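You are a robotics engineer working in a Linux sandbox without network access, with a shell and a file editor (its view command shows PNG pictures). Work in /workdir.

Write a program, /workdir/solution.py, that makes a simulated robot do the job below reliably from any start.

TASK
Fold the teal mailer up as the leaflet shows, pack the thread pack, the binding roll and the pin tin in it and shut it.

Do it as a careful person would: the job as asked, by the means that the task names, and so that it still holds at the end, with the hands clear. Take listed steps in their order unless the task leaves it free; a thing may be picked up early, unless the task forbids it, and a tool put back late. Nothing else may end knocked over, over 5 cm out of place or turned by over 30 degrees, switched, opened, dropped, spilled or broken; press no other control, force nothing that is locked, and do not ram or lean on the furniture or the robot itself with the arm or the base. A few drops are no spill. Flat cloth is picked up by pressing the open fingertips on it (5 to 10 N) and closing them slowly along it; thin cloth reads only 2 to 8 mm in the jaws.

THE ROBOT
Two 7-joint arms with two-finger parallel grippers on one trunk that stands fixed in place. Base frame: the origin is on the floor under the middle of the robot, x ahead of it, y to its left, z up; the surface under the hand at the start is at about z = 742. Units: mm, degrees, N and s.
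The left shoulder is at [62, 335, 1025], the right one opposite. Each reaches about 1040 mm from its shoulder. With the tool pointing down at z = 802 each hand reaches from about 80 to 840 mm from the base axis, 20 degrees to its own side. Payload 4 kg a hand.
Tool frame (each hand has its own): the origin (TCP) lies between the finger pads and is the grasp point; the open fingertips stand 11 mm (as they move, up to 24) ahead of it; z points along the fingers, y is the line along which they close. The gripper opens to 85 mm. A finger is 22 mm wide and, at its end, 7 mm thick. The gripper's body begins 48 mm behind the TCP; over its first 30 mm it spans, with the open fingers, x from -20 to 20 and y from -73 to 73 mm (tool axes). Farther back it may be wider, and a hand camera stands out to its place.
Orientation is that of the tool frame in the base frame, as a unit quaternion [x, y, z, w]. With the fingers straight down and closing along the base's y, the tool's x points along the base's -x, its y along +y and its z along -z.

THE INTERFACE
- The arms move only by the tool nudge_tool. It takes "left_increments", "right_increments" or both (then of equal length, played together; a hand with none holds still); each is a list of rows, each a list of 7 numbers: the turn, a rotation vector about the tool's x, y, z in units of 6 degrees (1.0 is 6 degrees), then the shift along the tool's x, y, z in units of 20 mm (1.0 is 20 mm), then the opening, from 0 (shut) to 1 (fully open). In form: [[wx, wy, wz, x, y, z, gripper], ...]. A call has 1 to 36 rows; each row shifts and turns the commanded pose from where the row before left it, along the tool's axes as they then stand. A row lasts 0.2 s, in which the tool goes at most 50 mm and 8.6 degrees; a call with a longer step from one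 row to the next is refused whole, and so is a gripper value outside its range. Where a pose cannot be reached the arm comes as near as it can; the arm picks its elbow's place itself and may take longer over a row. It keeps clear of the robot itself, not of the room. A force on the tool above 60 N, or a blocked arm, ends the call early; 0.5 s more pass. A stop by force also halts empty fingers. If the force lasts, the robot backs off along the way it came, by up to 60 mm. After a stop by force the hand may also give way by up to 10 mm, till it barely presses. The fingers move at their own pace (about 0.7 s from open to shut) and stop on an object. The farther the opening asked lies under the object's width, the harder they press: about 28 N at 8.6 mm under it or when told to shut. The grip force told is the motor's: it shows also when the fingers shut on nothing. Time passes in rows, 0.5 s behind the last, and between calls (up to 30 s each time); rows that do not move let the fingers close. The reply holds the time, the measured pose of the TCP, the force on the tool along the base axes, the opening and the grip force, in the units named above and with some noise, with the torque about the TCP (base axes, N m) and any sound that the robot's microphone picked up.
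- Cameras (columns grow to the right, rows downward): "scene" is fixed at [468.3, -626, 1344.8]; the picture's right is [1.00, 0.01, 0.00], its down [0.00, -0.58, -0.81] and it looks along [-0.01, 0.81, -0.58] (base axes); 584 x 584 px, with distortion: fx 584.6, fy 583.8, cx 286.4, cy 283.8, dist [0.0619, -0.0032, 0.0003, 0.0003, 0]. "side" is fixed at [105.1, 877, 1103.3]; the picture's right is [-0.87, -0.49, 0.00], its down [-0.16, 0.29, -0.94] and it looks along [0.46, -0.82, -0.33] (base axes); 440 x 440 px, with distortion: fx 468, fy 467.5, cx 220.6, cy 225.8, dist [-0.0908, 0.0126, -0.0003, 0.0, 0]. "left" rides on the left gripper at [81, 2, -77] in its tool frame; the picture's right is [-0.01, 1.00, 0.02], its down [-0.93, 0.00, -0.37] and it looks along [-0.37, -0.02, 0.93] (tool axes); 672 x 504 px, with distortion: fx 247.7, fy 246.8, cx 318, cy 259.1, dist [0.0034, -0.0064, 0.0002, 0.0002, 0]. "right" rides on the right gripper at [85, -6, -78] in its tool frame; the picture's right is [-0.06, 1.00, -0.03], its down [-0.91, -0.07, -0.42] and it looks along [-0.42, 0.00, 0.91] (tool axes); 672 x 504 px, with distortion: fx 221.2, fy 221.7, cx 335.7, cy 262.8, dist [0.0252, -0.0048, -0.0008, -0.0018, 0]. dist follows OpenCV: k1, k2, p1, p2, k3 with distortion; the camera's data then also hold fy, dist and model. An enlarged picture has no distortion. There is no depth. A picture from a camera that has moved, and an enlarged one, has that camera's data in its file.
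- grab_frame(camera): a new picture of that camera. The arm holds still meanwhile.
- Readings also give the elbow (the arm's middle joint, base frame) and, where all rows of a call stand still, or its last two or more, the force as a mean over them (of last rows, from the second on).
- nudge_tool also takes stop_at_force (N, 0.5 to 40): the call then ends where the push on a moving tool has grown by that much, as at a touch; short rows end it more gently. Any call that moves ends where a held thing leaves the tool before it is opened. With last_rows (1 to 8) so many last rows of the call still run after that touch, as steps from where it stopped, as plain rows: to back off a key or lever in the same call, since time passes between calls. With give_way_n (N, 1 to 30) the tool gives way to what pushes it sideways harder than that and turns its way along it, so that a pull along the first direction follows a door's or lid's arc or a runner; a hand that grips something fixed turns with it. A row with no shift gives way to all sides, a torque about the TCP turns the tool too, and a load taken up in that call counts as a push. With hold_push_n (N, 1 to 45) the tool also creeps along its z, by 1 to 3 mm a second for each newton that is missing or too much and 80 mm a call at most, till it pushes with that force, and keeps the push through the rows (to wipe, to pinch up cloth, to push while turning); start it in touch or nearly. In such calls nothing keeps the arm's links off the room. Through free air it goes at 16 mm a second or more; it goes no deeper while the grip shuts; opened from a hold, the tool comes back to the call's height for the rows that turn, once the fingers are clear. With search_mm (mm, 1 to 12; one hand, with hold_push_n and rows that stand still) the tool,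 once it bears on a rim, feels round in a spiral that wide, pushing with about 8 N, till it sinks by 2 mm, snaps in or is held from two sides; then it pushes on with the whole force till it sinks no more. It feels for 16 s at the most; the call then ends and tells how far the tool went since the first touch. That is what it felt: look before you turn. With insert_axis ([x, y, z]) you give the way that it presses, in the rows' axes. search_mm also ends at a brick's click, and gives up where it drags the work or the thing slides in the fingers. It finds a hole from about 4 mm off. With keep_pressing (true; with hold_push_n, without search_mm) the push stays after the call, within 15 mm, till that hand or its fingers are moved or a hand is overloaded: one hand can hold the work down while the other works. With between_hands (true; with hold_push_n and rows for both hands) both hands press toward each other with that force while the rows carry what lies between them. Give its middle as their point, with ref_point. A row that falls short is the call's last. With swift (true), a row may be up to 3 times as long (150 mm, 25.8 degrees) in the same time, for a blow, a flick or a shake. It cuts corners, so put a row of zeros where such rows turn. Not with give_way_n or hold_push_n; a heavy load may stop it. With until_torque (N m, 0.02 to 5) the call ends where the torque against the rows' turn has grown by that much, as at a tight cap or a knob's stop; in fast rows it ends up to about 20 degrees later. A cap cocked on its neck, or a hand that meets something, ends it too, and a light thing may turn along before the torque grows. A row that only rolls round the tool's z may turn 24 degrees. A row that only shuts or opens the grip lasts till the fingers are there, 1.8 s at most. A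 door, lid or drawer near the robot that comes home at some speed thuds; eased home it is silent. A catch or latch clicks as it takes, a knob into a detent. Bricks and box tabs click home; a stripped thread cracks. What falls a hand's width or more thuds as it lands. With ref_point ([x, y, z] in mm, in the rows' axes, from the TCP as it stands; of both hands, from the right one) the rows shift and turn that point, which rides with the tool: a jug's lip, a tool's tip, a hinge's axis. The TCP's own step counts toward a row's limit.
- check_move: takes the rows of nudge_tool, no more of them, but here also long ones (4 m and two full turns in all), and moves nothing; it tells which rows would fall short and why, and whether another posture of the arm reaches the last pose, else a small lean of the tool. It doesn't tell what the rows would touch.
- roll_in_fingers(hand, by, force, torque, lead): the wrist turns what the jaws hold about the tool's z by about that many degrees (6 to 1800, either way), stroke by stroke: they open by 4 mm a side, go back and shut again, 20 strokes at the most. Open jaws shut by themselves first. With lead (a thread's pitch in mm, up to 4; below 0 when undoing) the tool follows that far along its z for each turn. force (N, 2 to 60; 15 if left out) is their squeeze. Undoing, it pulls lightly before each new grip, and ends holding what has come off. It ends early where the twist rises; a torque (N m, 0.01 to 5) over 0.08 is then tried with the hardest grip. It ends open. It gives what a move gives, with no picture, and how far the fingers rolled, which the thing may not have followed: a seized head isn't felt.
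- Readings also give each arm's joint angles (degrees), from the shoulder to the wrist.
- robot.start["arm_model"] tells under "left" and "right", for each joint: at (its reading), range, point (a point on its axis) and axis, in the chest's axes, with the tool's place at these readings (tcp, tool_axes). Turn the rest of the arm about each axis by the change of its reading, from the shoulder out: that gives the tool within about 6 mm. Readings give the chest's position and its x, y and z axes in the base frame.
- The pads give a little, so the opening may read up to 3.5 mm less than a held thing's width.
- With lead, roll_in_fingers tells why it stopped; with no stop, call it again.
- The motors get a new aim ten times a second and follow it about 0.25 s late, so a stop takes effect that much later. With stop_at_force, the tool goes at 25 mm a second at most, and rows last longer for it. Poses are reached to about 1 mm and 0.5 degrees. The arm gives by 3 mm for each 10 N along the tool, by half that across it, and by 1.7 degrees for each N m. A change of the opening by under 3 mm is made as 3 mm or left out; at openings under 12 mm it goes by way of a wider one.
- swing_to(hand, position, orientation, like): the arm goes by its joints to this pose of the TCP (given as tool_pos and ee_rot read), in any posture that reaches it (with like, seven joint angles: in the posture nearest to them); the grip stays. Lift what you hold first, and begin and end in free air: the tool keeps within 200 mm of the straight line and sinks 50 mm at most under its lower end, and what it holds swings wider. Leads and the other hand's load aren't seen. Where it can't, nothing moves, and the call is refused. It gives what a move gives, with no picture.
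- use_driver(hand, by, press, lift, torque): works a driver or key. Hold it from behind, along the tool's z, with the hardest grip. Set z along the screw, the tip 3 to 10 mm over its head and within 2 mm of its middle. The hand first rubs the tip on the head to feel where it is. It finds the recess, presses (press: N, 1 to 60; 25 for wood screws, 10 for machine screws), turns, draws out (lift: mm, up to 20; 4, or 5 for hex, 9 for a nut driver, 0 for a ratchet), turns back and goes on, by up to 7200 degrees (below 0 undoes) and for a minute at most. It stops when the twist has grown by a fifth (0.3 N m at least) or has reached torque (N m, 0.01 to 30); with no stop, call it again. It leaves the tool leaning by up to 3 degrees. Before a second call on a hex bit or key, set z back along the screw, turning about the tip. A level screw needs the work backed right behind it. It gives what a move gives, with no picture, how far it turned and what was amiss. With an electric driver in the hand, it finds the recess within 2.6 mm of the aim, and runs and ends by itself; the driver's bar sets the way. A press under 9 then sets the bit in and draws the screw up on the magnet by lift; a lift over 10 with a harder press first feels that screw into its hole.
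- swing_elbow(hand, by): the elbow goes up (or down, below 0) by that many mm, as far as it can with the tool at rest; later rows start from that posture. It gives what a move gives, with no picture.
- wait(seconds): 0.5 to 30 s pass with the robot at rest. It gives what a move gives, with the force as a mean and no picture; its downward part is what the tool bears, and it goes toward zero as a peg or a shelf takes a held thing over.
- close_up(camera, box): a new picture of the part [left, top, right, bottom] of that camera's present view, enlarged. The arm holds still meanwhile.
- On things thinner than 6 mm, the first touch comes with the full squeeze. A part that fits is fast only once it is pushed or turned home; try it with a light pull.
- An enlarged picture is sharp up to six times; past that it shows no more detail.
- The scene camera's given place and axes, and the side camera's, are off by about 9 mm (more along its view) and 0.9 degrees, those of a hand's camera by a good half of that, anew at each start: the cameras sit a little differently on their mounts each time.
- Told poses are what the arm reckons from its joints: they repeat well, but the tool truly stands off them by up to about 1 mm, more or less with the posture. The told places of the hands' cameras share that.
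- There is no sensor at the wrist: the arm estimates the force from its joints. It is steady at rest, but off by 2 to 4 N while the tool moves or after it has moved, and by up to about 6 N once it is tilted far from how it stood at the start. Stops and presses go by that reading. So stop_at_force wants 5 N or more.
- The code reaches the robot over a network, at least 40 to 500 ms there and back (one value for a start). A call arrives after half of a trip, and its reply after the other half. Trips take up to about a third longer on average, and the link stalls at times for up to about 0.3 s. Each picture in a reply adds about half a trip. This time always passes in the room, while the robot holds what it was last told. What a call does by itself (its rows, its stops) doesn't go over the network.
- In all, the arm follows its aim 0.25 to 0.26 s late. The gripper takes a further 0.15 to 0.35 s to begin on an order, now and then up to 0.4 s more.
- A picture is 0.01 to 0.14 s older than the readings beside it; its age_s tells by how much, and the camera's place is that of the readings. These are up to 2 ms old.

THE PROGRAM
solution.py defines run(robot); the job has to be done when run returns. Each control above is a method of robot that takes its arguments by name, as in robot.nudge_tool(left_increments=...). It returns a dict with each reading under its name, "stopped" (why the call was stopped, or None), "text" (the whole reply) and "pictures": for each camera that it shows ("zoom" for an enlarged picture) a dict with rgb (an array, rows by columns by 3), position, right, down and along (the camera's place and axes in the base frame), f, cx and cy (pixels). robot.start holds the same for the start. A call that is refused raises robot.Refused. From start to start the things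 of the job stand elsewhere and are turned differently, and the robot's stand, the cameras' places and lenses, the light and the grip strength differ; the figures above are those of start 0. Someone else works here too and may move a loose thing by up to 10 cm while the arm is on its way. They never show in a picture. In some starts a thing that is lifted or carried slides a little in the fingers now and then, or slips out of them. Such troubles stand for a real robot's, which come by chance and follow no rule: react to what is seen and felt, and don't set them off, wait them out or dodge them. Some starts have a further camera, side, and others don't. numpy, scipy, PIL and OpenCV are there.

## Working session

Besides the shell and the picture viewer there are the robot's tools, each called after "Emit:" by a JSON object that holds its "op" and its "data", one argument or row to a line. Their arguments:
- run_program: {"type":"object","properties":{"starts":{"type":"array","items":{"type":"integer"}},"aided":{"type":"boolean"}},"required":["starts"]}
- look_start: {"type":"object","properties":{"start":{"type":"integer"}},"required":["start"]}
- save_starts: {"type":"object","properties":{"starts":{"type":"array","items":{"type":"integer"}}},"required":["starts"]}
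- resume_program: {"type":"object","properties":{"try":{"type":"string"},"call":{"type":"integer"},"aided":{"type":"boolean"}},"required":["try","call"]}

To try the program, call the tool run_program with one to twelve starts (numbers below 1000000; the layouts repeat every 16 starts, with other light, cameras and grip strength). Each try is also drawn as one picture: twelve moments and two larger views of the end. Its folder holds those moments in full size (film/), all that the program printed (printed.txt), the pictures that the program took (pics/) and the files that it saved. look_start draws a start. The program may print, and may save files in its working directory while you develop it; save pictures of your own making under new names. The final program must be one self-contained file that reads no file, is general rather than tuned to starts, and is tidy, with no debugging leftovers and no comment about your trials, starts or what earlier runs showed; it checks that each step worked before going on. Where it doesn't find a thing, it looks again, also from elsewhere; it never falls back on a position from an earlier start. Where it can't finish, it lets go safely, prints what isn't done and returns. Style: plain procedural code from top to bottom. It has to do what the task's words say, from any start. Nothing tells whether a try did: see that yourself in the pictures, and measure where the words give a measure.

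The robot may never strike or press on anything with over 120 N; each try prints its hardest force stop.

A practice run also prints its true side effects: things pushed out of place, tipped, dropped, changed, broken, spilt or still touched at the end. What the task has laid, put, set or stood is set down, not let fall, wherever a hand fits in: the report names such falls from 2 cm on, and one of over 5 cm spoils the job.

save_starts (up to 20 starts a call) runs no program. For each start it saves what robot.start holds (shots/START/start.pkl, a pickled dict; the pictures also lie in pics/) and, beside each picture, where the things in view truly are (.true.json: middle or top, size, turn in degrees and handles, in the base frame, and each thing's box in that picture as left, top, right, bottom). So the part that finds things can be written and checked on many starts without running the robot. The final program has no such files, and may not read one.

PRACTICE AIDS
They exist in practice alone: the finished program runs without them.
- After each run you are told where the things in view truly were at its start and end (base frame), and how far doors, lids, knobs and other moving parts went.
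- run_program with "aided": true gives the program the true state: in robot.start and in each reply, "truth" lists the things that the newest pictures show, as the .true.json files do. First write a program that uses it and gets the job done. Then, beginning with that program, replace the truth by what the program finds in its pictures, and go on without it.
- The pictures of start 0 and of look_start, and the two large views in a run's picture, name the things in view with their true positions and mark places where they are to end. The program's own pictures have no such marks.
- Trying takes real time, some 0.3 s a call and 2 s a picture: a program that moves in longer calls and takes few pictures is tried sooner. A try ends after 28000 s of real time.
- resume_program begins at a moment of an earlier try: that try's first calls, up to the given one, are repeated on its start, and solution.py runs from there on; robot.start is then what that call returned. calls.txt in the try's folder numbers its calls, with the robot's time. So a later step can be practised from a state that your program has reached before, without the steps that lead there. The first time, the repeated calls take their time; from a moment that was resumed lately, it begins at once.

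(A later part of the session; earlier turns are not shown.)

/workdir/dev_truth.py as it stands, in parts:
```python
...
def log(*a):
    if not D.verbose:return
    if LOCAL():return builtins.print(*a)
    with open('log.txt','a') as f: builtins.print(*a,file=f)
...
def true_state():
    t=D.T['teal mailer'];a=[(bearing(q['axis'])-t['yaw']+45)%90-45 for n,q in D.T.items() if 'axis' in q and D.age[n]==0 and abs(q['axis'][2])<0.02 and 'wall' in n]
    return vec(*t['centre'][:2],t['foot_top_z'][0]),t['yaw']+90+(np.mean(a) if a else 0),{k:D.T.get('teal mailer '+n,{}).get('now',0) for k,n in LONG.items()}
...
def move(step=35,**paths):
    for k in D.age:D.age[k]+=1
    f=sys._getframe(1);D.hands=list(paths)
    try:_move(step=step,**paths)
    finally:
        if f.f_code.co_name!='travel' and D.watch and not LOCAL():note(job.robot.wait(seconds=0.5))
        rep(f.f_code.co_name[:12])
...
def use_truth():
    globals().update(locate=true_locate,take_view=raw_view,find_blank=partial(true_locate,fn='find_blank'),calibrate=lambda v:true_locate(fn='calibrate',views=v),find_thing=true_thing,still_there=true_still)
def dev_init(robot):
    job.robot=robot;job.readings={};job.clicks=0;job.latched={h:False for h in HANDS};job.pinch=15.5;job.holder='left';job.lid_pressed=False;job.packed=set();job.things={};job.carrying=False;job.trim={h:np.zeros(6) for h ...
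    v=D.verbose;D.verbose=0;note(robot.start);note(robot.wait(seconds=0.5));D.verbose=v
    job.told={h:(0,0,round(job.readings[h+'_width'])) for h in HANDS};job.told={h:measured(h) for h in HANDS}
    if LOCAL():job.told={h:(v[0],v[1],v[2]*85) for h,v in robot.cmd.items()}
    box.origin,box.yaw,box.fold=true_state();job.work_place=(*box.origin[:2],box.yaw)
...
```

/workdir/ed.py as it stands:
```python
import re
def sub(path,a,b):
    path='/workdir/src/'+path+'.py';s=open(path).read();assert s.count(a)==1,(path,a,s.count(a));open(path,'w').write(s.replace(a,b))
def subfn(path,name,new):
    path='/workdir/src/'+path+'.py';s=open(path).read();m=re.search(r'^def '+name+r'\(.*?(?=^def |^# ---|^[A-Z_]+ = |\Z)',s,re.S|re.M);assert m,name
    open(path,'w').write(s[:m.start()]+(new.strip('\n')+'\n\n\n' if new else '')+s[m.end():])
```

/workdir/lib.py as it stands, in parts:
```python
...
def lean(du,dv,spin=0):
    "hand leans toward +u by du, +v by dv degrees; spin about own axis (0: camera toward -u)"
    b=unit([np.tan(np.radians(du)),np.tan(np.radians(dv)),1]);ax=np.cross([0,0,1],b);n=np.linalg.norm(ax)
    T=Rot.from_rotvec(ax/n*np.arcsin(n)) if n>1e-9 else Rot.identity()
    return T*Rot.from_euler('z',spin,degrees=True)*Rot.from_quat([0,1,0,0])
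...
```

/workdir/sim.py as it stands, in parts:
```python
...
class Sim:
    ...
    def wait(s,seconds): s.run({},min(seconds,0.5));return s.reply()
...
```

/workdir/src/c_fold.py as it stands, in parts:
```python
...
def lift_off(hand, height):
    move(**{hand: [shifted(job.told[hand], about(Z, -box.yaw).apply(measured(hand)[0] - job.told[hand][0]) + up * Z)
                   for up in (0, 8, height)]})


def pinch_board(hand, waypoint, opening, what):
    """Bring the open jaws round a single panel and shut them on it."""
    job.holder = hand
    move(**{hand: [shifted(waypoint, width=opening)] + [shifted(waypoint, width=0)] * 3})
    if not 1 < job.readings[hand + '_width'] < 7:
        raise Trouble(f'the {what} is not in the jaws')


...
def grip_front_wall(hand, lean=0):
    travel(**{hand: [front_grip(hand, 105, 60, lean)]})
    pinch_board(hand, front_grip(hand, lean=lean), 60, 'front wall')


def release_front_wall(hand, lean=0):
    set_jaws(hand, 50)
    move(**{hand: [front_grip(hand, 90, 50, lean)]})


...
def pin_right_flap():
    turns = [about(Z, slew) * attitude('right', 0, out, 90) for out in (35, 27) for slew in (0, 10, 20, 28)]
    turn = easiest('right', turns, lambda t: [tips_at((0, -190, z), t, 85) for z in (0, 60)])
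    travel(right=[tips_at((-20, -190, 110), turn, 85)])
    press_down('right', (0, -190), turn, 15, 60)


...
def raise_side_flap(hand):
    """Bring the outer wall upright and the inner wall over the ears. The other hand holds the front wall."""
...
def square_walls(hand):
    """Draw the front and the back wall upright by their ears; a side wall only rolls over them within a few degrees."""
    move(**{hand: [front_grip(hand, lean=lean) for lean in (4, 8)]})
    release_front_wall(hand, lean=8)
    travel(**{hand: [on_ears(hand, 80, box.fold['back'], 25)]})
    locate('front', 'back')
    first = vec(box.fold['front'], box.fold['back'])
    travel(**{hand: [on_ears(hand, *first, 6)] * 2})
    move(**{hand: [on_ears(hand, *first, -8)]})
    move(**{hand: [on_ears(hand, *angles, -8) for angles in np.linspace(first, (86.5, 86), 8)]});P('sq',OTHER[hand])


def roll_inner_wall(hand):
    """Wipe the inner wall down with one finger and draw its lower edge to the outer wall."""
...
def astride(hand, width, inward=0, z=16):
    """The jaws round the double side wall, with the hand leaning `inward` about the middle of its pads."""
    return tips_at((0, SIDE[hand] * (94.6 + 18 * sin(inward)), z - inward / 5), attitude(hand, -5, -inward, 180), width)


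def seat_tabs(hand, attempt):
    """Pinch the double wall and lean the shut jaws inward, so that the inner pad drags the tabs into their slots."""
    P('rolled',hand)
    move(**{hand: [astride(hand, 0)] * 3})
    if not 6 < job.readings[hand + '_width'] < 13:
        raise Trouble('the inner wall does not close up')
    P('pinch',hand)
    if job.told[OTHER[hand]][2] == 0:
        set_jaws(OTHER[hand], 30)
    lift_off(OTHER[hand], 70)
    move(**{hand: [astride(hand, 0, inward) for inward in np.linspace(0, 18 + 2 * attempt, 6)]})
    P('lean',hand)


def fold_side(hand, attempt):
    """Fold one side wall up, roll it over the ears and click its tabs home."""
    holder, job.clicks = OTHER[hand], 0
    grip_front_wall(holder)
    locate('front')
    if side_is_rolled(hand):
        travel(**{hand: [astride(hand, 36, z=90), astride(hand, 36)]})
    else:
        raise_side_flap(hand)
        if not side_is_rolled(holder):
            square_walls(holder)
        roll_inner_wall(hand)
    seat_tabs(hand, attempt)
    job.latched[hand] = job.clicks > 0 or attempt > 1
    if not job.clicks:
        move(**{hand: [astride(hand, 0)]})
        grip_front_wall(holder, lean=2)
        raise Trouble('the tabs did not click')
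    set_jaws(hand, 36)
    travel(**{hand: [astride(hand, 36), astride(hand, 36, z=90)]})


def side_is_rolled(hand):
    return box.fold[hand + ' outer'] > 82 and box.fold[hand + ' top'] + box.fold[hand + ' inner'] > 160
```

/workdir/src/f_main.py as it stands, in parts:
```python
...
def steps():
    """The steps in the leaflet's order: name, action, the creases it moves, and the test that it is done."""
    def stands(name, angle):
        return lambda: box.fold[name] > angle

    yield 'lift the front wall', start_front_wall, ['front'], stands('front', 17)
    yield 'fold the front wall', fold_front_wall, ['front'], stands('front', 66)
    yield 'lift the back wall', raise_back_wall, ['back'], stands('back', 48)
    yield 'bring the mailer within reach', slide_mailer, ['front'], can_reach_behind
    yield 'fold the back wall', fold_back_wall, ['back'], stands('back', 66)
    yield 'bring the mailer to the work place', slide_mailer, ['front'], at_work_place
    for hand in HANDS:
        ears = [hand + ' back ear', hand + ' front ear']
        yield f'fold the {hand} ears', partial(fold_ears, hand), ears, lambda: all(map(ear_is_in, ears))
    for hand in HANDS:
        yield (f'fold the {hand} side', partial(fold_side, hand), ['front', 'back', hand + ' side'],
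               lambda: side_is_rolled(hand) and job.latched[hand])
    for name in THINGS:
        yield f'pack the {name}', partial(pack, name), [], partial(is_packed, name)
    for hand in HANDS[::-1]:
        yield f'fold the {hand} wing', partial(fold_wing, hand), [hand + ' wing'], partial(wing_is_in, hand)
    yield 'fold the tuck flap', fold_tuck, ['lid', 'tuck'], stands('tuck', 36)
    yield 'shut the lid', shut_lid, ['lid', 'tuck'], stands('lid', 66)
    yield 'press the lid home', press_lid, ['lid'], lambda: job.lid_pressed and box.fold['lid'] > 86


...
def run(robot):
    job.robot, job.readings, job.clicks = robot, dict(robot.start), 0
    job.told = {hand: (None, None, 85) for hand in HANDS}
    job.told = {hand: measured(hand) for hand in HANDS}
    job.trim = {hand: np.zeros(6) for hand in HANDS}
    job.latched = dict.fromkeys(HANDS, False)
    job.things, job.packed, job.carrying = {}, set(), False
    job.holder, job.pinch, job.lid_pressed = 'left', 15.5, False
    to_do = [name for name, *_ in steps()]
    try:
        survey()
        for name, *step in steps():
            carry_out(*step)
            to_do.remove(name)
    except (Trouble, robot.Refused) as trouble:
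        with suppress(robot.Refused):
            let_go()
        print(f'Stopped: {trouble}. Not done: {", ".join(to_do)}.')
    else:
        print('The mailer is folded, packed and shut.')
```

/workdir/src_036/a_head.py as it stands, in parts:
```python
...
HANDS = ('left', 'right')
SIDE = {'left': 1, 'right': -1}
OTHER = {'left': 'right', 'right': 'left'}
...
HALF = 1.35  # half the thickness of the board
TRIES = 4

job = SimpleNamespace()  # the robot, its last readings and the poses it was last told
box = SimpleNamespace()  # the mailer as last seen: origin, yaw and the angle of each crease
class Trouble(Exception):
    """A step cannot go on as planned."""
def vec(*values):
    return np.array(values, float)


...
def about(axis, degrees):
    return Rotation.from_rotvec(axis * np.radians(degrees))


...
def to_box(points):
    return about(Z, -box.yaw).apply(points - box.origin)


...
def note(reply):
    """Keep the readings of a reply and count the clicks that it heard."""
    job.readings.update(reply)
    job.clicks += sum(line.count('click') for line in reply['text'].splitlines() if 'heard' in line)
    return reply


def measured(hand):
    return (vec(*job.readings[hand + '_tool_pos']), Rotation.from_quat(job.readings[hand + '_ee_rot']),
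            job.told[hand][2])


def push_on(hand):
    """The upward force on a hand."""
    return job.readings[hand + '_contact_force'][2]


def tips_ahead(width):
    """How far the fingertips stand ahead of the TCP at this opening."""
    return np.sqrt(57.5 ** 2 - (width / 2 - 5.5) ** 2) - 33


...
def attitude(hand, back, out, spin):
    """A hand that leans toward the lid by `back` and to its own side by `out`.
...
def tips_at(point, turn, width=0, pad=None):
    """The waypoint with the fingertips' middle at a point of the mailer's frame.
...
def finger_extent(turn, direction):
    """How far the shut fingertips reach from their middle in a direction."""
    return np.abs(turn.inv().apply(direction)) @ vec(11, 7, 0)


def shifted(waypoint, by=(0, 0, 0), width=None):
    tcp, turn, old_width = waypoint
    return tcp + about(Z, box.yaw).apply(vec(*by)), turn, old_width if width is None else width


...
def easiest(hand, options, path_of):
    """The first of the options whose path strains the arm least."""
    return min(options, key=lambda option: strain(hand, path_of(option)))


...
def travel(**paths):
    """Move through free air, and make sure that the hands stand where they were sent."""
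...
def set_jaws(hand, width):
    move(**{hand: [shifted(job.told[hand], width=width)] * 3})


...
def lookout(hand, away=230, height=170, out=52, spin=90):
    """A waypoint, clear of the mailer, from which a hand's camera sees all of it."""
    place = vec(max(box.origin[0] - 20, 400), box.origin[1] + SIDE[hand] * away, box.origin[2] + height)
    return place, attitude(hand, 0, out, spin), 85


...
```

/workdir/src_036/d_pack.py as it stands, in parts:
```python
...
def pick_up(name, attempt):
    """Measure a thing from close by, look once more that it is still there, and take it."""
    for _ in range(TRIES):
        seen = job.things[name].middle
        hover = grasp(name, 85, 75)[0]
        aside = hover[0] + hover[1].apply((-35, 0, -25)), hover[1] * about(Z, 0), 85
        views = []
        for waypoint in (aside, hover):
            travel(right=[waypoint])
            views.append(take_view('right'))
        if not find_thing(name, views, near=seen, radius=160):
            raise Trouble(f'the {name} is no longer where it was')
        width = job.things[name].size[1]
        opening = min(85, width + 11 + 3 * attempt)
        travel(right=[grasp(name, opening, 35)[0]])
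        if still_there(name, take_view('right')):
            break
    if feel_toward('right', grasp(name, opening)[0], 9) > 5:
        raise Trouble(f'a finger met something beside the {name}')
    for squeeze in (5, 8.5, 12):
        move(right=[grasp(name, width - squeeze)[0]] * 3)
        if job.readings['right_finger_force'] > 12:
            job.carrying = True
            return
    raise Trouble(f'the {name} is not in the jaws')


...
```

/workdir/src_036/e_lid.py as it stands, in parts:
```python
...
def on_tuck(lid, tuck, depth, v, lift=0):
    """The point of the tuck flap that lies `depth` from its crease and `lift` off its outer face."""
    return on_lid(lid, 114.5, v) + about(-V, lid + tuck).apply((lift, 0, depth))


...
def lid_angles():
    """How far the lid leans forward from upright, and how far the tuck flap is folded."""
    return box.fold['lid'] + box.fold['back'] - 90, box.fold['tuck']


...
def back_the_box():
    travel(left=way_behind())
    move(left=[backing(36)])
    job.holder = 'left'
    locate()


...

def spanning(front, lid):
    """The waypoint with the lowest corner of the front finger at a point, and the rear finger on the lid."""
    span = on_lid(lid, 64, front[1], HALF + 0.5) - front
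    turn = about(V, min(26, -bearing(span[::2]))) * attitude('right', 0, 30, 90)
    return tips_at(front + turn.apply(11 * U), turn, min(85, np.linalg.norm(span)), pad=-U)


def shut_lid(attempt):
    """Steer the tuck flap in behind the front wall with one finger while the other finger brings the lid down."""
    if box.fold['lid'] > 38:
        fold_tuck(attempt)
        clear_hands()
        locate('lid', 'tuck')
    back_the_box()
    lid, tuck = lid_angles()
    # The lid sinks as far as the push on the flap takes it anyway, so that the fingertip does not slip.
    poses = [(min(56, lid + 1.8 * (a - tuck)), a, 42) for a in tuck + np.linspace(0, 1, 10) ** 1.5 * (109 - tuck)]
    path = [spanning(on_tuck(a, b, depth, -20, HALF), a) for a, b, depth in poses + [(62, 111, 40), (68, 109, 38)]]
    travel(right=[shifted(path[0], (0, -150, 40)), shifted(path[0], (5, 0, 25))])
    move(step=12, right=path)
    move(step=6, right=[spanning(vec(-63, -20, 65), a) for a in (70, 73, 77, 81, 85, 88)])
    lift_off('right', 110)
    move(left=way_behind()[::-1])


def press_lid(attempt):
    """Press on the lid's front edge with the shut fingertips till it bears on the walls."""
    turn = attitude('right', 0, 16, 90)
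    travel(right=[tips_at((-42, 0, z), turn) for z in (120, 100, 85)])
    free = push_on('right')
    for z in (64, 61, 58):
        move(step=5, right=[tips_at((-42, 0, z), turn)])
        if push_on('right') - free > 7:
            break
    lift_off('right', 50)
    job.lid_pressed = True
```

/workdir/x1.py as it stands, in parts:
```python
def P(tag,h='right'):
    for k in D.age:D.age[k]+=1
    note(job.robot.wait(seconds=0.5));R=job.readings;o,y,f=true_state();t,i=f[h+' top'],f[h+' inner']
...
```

```bash
cd /workdir
python3 - <<'E'
from ed import *
sub('c_fold',";P('sq',OTHER[hand])","")
subfn('c_fold','seat_tabs','''def seat_tabs(hand, attempt):
    """Pinch the double wall and lean the shut jaws inward, so that the inner pad drags the tabs into their slots."""
    holder = OTHER[hand]
    move(**{hand: [astride(hand, 0)] * 3})
    if not 6 < job.readings[hand + '_width'] < 13:
        raise Trouble('the inner wall does not close up')
    set_jaws(holder, max(28, job.told[holder][2]))
    lift_off(holder, 70)
    travel(**{holder: [lookout(holder)]})
    move(**{hand: [astride(hand, 0, inward) for inward in np.linspace(0, 19 + 2 * attempt, 6)]})
    set_jaws(hand, 32)
    travel(**{hand: [astride(hand, 32)]})
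''')
subfn('c_fold','fold_side','''def fold_side(hand, attempt):
    """Fold one side wall up, roll it over the ears and set its tabs in their slots."""
    holder, job.clicks = OTHER[hand], 0
    grip_front_wall(holder)
    locate('front')
    raise_side_flap(hand)
    if not side_is_rolled(holder):
        square_walls(holder)
    roll_inner_wall(hand)
    seat_tabs(hand, attempt)
    may_spring_open = not job.clicks
    if may_spring_open:
        grip_front_wall(holder, lean=2)
    travel(**{hand: [astride(hand, 32, z=90)]})
    if may_spring_open:
        release_front_wall(holder, lean=2)


def press_tabs(hand, attempt):
    """Press on the top of a side wall till its tabs are fully home."""
    height = press_on(hand, (-5, SIDE[hand] * 92), attitude(hand, -5, 0, 180), 13 + 3 * attempt)
    if job.clicks or height < 63.5:
        job.pressed.add(hand)
''')
sub('c_fold','def pinch_board(','''def press_on(hand, spot, turn, force):
    """Press on the top of the box with the shut fingertips, and tell at what height they bore on it."""
    travel(**{hand: [tips_at((*spot, z), turn) for z in (120, 100, 85, 72)]})
    free = push_on(hand)
    for z in np.arange(64, 49, -2.5):
        move(step=5, **{hand: [tips_at((*spot, z), turn)]})
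        if push_on(hand) - free > force:
            break
    height = z + (measured(hand)[0] - job.told[hand][0])[2] - finger_extent(turn, Z)
    lift_off(hand, 50)
    return height


def pinch_board(''')
subfn('e_lid','press_lid','''def press_lid(attempt):
    """Press on the lid's front edge till it bears on the walls."""
    if press_on('right', (-42, 0), attitude('right', 0, 16, 90), 7) < 65:
        job.pressed.add('lid')
''')
sub('f_main',"""        yield (f'fold the {hand} side', partial(fold_side, hand), ['front', 'back', hand + ' side'],
               lambda: side_is_rolled(hand) and job.latched[hand])
""","""        walls = ['front', 'back', hand + ' side']
        yield f'fold the {hand} side', partial(fold_side, hand), walls, partial(side_is_rolled, hand)
        yield f'press the {hand} tabs home', partial(press_tabs, hand), [], lambda: hand in job.pressed
""")
sub('f_main',"job.lid_pressed and","'lid' in job.pressed and")
sub('f_main',"    job.latched = dict.fromkeys(HANDS, False)\n","")
sub('f_main',"job.holder, job.pinch, job.lid_pressed = 'left', 15.5, False","job.holder, job.pinch, job.pressed = 'left', 15.5, set()")
sub('a_head',"TRIES = 4","TRIES = 5")
sub('d_pack',"hover[1] * about(Z, 0), 85","hover[1], 85")
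E
sed -i "s/job.latched={h:False for h in HANDS};/job.pressed=set();/" dev_truth.py
W=170 ./lg "036_start109*" | sed -n '/== shut_lid/,$p'
python3 - <<'E'
s=open('/workdir/drun').read()
s=s.replace("(fold_side,('right',),{'back':89,'front':88,'right outer':90,'right top':180}),(fold_side,('left',),{})]","(fold_side,('left',),{'back':89,'front':88,'left outer':90,'left top':180}),(press_tabs,('left',),{}),(fold_side,('right',),{}),(press_tabs,('right',),{})]")
open('/workdir/drun','w').write(s)
E
time ./drun
```

```text
== shut_lid 0 call 382
   LIMIT right [ 41.  78. -60.   1.  20. 103.  44.]
   LIMIT right [ 41.  78. -60.   2.  20. 103.  44.]
   ! ['right OOR: row 1 (row 1: joint 4 at its end (1 is at the shoulder); short by 3.0 mm and 1.0 degrees)']
shut_lid t645 r[-32,-10,84] f[-3,-1,4] w56 | lid=65 tuck=97 x=433 y=280
shut_lid t647 r[-35,-11,71] f[-1,0,2] w56 | lid=85 tuck=49 x=431
lift_off t649 r[-35,-11,182] f[2,-2,-1] w56 | lid=45
== shut_lid 1 call 398
back_the_box t664 l[69,11,36] f[0,-2,1] w85 | y=278
   LIMIT right [-21. 105. -70. 119.  57. -18. 150.]
fold_tuck t683 r[-28,-56,174] f[3,-2,-1] w3 | lid=26
set_jaws t684 r[-28,-57,175] f[2,-2,-1] w34 | x=429
   LIMIT right [ 39.  77. -60.   7.  20. 101.  43.]
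shut_lid t711 r[-28,-11,82] f[-1,1,1] w55 | lid=67 tuck=104 yaw=13
shut_lid t713 r[-33,-12,72] f[-1,-1,3] w60 | lid=85 tuck=94
== press_lid 0 call 430
press_lid t727 r[-43,-2,64] f[0,-1,1] w0 | lid=89 tuck=90
press_lid t728 r[-42,-2,61] f[-0,-2,1] w0 | tuck=88
press_lid t729 r[-42,-2,61] f[-1,-3,5] w0 | lid=91
>> The mailer is folded, packed and shut.
0 [400. 280.  11.] sw[65, 54] t560 fold_sidel(l7:1)
1 [430. 220.  11.] sw[72, 57] t563
2 [435. 220.  11.] sw[70, 57] t568
3 [430. 220.  11.] sw[70, 57] t561 fold_front_wall(lelbow:-0) raise_back_wall(lelbow:-10)
4 [410. 275.  11.] sw[70, 55] t560 fold_sidel(l7:3)
5 [460. 220.  11.] sw[69, 56] t569 fold_front_wall(gap:-1) fold_tuck(relbow:-58)
6 [425. 280.  11.] sw[65, 51] t564 fold_sidel(l7:-0)
7 [430. 220.  11.] sw[70, 56] t565
8 [420. 250.  11.] sw[66, 55] t562
9 [430. 220.  11.] sw[68, 55] t566
10 [410. 260.  11.] sw[69, 55] t561
11 [430. 220.  11.] sw[70, 58] t564 fold_front_wall(lelbow:-0) raise_back_wall(lelbow:-14)
12 [430. 260.  11.] sw[67, 56] t564
13 [430. 275.  11.] sw[67, 55] t560
14 [430. 220.  11.] sw[71, 56] t571
15 [440. 260.  11.] sw[66, 55] t566
real	0m25.962s
user	0m50.525s
sys	0m0.142s
```

```bash
cd /workdir && cat > x2.py <<'E'
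def Q(tag,h='right'):
    note(job.robot.wait(seconds=0.5));o,y,f=true_state();R=job.readings;l=f['lid']+f['back']-90;tcp,t,_=measured(h);w=R[h+'_width']
    c=[to_box(tcp+t.apply((-11,s*w/2,tips_ahead(w))))[::2].round() for s in(1,-1)];c.sort(key=lambda p:p[0])
    log(f"{tag} lid{l:.1f} tuck{f['tuck']:.1f} tip{on_tuck(l,f['tuck'],53,0,HALF)[::2].round()} fing{c[0]}{c[1]} f{about(Z,-box.yaw).apply(R[h+'_contact_force']).round().astype(int)} du{to_box(o)[0]:.0f}")
def X(robot):
    global rep
    use_truth();dev_init(robot);rep=lambda *a:None
    back_the_box();lid,tuck=lid_angles()
    poses = [(min(56, lid + 1.8 * (a - tuck)), a, 42) for a in tuck + np.linspace(0, 1, 10) ** 1.5 * (109 - tuck)]+ [(62, 111, 40), (68, 109, 38)]
    path = [spanning(on_tuck(a, b, depth, -20, HALF), a) for a, b, depth in poses]
    travel(right=[shifted(path[0], (0, -150, 40)), shifted(path[0], (5, 0, 25))]);Q('above')
    for p,w in zip(poses,path):move(step=12,right=[w]);Q(np.round(p))
E
./mk 'X(robot)' x2.py
```

```text
(no output)
```

Emit:
{"op": "resume_program", "data": {
  "try": "036_start109",
  "call": 382,
  "aided": true
}}

```text
start 109: the program ran to its end; ended at 641 s after 5 calls; force stops 0; side effects: the hand isn't clear of kit thread; picture: runs/042_start109/film.png
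truly, at the start (base frame, mm): teal mailer middle [420.0, 277.0, 751.0], turned -85.0 degrees; thread pack middle [429.0, -182.0, 768.0], turned 173.0 degrees; teal mailer inside top [424.0, 277.0, 752.0], turned -85.0 degrees; binding roll middle [412.0, -84.0, 769.0], turned 24.0 degrees; pin tin middle [415.0, -257.0, 764.0], turned -63.0 degrees; order tray middle [419.0, -176.0, 756.0], turned 4.0 degrees; teal mailer right outer wall middle [432.0, 149.0, 751.0], turned to -0.0 degrees (shut 90.0, open 0.0); teal mailer right wall top middle [435.0, 117.0, 751.0], turned to 0.0 degrees (shut 90.0, open 0.0); teal mailer right front ear middle [345.0, 148.0, 751.0], turned to -0.0 degrees (shut 90.0, open 0.0); teal mailer right inner wall middle [439.0, 84.0, 751.0], turned to 0.0 degrees (shut 90.0, open 0.0); teal mailer right back ear middle [519.0, 164.0, 751.0], turned to 0.0 degrees (shut 90.0, open 0.0); teal mailer front wall middle [332.0, 268.0, 751.0], turned to 0.0 degrees (shut 90.0, open 0.0); teal mailer back wall middle [509.0, 285.0, 751.0], turned to -0.0 degrees (shut 90.0, open 0.0); teal mailer right lid wing middle [606.0, 185.0, 751.0], turned to 0.0 degrees (shut 90.0, open 0.0); teal mailer lid middle [595.0, 293.0, 751.0], turned to -0.0 degrees (shut 90.0, open 0.0); teal mailer left outer wall middle [408.0, 404.0, 751.0], turned to -0.0 degrees (shut 90.0, open 0.0)
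truly, at the end (base frame, mm): teal mailer middle [430.0, 279.0, 751.0], turned -78.0 degrees; thread pack middle [422.0, 332.0, 767.0], turned -167.0 degrees; teal mailer inside top [434.0, 279.0, 752.0], turned -78.0 degrees; binding roll middle [421.0, 274.0, 768.0], turned -10.0 degrees; pin tin middle [443.0, 225.0, 763.0], turned 12.0 degrees; teal mailer back wall middle [487.0, 291.0, 781.0], turned to 91.1 degrees (shut 90.0, open 0.0); teal mailer lid middle [464.0, 286.0, 863.0], turned to 22.8 degrees (shut 90.0, open 0.0); teal mailer left back ear middle [441.0, 378.0, 779.0], turned to 89.5 degrees (shut 90.0, open 0.0); teal mailer tuck flap middle [417.0, 276.0, 924.0], turned to 45.6 degrees (shut 90.0, open 0.0); teal mailer left inner wall middle [410.0, 368.0, 782.0], turned to 96.0 degrees (shut 90.0, open 0.0); teal mailer left wall top middle [410.0, 372.0, 810.0], turned to 83.3 degrees (shut 90.0, open 0.0); teal mailer left lid wing middle [425.0, 366.0, 855.0], turned to 91.6 degrees (shut 90.0, open 0.0); teal mailer left outer wall middle [409.0, 375.0, 781.0], turned to 89.6 degrees (shut 90.0, open 0.0); teal mailer right back ear middle [481.0, 192.0, 779.0], turned to 89.5 degrees (shut 90.0, open 0.0); teal mailer right lid wing middle [462.0, 197.0, 855.0], turned to 90.3 degrees (shut 90.0, open 0.0); teal mailer right inner wall middle [449.0, 189.0, 782.0], turned to 101.3 degrees (shut 90.0, open 0.0)
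truly, parts that move: teal mailer right outer wall turns from 90 (shut) to 0 (open) degrees: -0 at the start, -0 to 90.5 on the way, 89.7 at the end; teal mailer right wall top turns from 90 (shut) to 0 (open) degrees: 0 at the start, -0.2 to 79.5 on the way, 77.9 at the end; teal mailer right front ear turns from 90 (shut) to 0 (open) degrees: -0 at the start, -6.2 to 169.7 on the way, 89.5 at the end; teal mailer right inner wall turns from 90 (shut) to 0 (open) degrees: 0 at the start, 0 to 110.3 on the way, 101.3 at the end; teal mailer right back ear turns from 90 (shut) to 0 (open) degrees: 0 at the start, -7 to 167 on the way, 89.5 at the end; teal mailer front wall turns from 90 (shut) to 0 (open) degrees: 0 at the start, 0 to 141.4 on the way, 90.2 at the end; teal mailer back wall turns from 90 (shut) to 0 (open) degrees: -0 at the start, -0.1 to 141.8 on the way, 91.1 at the end; teal mailer right lid wing turns from 90 (shut) to 0 (open) degrees: 0 at the start, 0 to 166.2 on the way, 90.3 at the end
```

```bash
cd /workdir && W=130 ./lg '042*'
```

```text
# 042_start109
   LIMIT right [ 36.  75. -58.   2.  18. 108.  46.]
   ! ['right OOR: row 9 (row 9: joint 4 at its end (1 is at the shoulder); short by 28.0 mm and 0.0 degrees)']
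Traceback (most recent call last):
  File "solution.py", line 1099, in run
    X(robot)
    ~^^^^^^^
  File "solution.py", line 1094, in X
    travel(right=[shifted(path[0], (0, -150, 40)), shifted(path[0], (5, 0, 25))]);Q('above')
    ~~~~~~^^^^^^^^^^^^^^^^^^^^^^^^^^^^^^^^^^^^^^^^^^^^^^^^^^^^^^^^^^^^^^^^^^^^^^^
  File "solution.py", line 194, in travel
    move(**paths)
    ~~~~^^^^^^^^^
  File "solution.py", line 1042, in move
    try:_move(step=step,**paths)
        ~~~~~^^^^^^^^^^^^^^^^^^^
  File "solution.py", line 186, in move
    raise Trouble(reply['stopped'] or 'a hand could not reach')
<run_path>.Trouble: a hand could not reach
```

```bash
cd /workdir && python3 - <<'E'
from ed import *
sub('e_lid','def spanning(front, lid):','def spanning(front, lid, out):')
sub('e_lid',"attitude('right', 0, 30, 90)\n    return tips_at(front","attitude('right', 0, out, 90)\n    return tips_at(front")
sub('e_lid',"""    path = [spanning(on_tuck(a, b, depth, -20, HALF), a) for a, b, depth in poses + [(62, 111, 40), (68, 109, 38)]]
""","""    poses += [(62, 111, 40), (68, 109, 38)]
    out = easiest('right', range(30, 55, 4), lambda o: [spanning(on_tuck(lid, tuck, 42, -20, 25), lid, o)])
    path = [spanning(on_tuck(*pose, -20, HALF), pose[0], out) for pose in poses]
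""")
sub('e_lid','spanning(vec(-63, -20, 65), a)','spanning(vec(-63, -20, 65), a, out)')
s=open('x2.py').read()
s=s.replace("    path = [spanning(on_tuck(a, b, depth, -20, HALF), a)","    out = easiest('right', range(30, 55, 4), lambda o: [spanning(on_tuck(lid, tuck, 42, -20, 25), lid, o)]);log(out)\n    path = [spanning(on_tuck(a, b, depth, -20, HALF), a,out)")
open('x2.py','w').write(s)
E
./mk 'X(robot)' x2.py
```

```text
(no output)
```

Emit:
{"op": "resume_program", "data": {
  "try": "036_start109",
  "call": 382,
  "aided": true
}}

```text
start 109: the program ran to its end; ended at 673 s after 32 calls; force stops 0; side effects: kit back is still touched; kit lid is still touched; kit flap is still touched; picture: runs/043_start109/film.png
truly, at the start (base frame, mm): teal mailer middle [420.0, 277.0, 751.0], turned -85.0 degrees; thread pack middle [429.0, -182.0, 768.0], turned 173.0 degrees; teal mailer inside top [424.0, 277.0, 752.0], turned -85.0 degrees; binding roll middle [412.0, -84.0, 769.0], turned 24.0 degrees; pin tin middle [415.0, -257.0, 764.0], turned -63.0 degrees; order tray middle [419.0, -176.0, 756.0], turned 4.0 degrees; teal mailer right outer wall middle [432.0, 149.0, 751.0], turned to -0.0 degrees (shut 90.0, open 0.0); teal mailer right wall top middle [435.0, 117.0, 751.0], turned to 0.0 degrees (shut 90.0, open 0.0); teal mailer right front ear middle [345.0, 148.0, 751.0], turned to -0.0 degrees (shut 90.0, open 0.0); teal mailer right inner wall middle [439.0, 84.0, 751.0], turned to 0.0 degrees (shut 90.0, open 0.0); teal mailer right back ear middle [519.0, 164.0, 751.0], turned to 0.0 degrees (shut 90.0, open 0.0); teal mailer front wall middle [332.0, 268.0, 751.0], turned to 0.0 degrees (shut 90.0, open 0.0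); teal mailer back wall middle [509.0, 285.0, 751.0], turned to -0.0 degrees (shut 90.0, open 0.0); teal mailer right lid wing middle [606.0, 185.0, 751.0], turned to 0.0 degrees (shut 90.0, open 0.0); teal mailer lid middle [595.0, 293.0, 751.0], turned to -0.0 degrees (shut 90.0, open 0.0); teal mailer left outer wall middle [408.0, 404.0, 751.0], turned to -0.0 degrees (shut 90.0, open 0.0)
truly, at the end (base frame, mm): teal mailer middle [431.0, 280.0, 751.0], turned -77.0 degrees; thread pack middle [422.0, 334.0, 767.0], turned -167.0 degrees; binding roll middle [421.0, 275.0, 768.0], turned -10.0 degrees; teal mailer back wall middle [487.0, 293.0, 781.0], turned to 91.3 degrees (shut 90.0, open 0.0); teal mailer tuck flap middle [381.0, 269.0, 830.0], turned to 106.0 degrees (shut 90.0, open 0.0); teal mailer lid middle [435.0, 281.0, 833.0], turned to 65.3 degrees (shut 90.0, open 0.0); teal mailer front wall middle [373.0, 267.0, 780.0], turned to 90.2 degrees (shut 90.0, open 0.0); teal mailer right lid wing middle [445.0, 194.0, 813.0], turned to 90.3 degrees (shut 90.0, open 0.0); teal mailer right wall top middle [452.0, 187.0, 811.0], turned to 77.9 degrees (shut 90.0, open 0.0); teal mailer right front ear middle [420.0, 180.0, 779.0], turned to 89.5 degrees (shut 90.0, open 0.0); teal mailer right inner wall middle [451.0, 191.0, 782.0], turned to 101.3 degrees (shut 90.0, open 0.0); teal mailer right outer wall middle [452.0, 184.0, 781.0], turned to 89.7 degrees (shut 90.0, open 0.0); teal mailer left inner wall middle [410.0, 369.0, 782.0], turned to 96.0 degrees (shut 90.0, open 0.0); teal mailer left lid wing middle [407.0, 363.0, 813.0], turned to 91.6 degrees (shut 90.0, open 0.0); teal mailer left wall top middle [409.0, 373.0, 810.0], turned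 to 83.3 degrees (shut 90.0, open 0.0); teal mailer left outer wall middle [409.0, 376.0, 781.0], turned to 89.6 degrees (shut 90.0, open 0.0)
truly, parts that move: teal mailer right outer wall turns from 90 (shut) to 0 (open) degrees: -0 at the start, -0 to 89.7 on the way, 89.7 at the end; teal mailer right wall top turns from 90 (shut) to 0 (open) degrees: 0 at the start, 0 to 77.9 on the way, 77.9 at the end; teal mailer right front ear turns from 90 (shut) to 0 (open) degrees: -0 at the start, -0 to 89.5 on the way, 89.5 at the end; teal mailer right inner wall turns from 90 (shut) to 0 (open) degrees: 0 at the start, 0 to 101.3 on the way, 101.3 at the end; teal mailer right back ear turns from 90 (shut) to 0 (open) degrees: 0 at the start, 0 to 0 on the way, 0 at the end; teal mailer front wall turns from 90 (shut) to 0 (open) degrees: 0 at the start, 0 to 90.2 on the way, 90.2 at the end; teal mailer back wall turns from 90 (shut) to 0 (open) degrees: -0 at the start, -0 to 91.3 on the way, 91.3 at the end; teal mailer right lid wing turns from 90 (shut) to 0 (open) degrees: 0 at the start, 0 to 90.3 on the way, 90.3 at the end
```

```bash
cd /workdir && W=130 ./lg '043*'
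```

```text
# 043_start109
42
above lid23.9 tuck45.6 tip[-38. 185.] fing[-22. 206.][ 54. 169.] f[ 1 -2 -1] du0
[24. 46. 42.] lid23.9 tuck45.6 tip[-38. 185.] fing[-27. 182.][ 49. 144.] f[ 2 -1  0] du0
[28. 48. 42.] lid28.2 tuck47.4 tip[-47. 176.] fing[-36. 173.][ 40. 136.] f[ 3 -1 -1] du0
[36. 52. 42.] lid35.5 tuck51.3 tip[-61. 158.] fing[-52. 157.][ 25. 120.] f[ 2 -1  1] du0
[46. 58. 42.] lid45.0 tuck56.4 tip[-75. 132.] fing[-67. 133.][ 14. 107.] f[2 0 1] du0
[56. 64. 42.] lid55.4 tuck64.1 tip[-83. 100.] fing[-75. 105.][ 5. 98.] f[ 1 -1  0] du-1
[56. 72. 42.] lid55.8 tuck68.7 tip[-81.  96.] fing[-72. 101.][ 6. 99.] f[ 0 -2  0] du0
[56. 80. 42.] lid56.0 tuck76.0 tip[-77.  90.] fing[-68.  96.][ 6. 98.] f[-1 -1  1] du1
[56. 89. 42.] lid56.1 tuck83.7 tip[-72.  85.] fing[-64.  92.][ 5. 98.] f[-2  0  1] du1
[56. 99. 42.] lid56.2 tuck93.7 tip[-65.  79.] fing[-58.  88.][ 5. 98.] f[-2 -3  1] du1
[ 56. 109.  42.] lid56.3 tuck103.9 tip[-57.  74.] fing[-50.  85.][ 5. 98.] f[ 0 -1  0] du1
[ 62 111  40] lid61.1 tuck107.6 tip[-54.  64.] fing[-50.  75.][ 2. 93.] f[ 0 -2  1] du0
[ 68 109  38] lid66.6 tuck106.0 tip[-55.  53.] fing[-52.  67.][-1. 87.] f[1 0 2] du1
```

```bash
cd /workdir
python3 - <<'E'
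from ed import *
sub('e_lid','(109 - tuck)','(113 - tuck)')
sub('e_lid','[(62, 111, 40), (68, 109, 38)]','[(62, 116, 40), (68, 112, 38)]')
E
./drun 0,5,13 && ./mk "use_truth();D.rec=True;_run(robot)"
```

```text
0 [400. 280.  11.] sw[65, 54] t560 fold_sidel(l7:1)
5 [460. 220.  11.] sw[69, 56] t570 fold_front_wall(gap:-1) fold_tuck(relbow:-58)
13 [430. 275.  11.] sw[67, 55] t560
```

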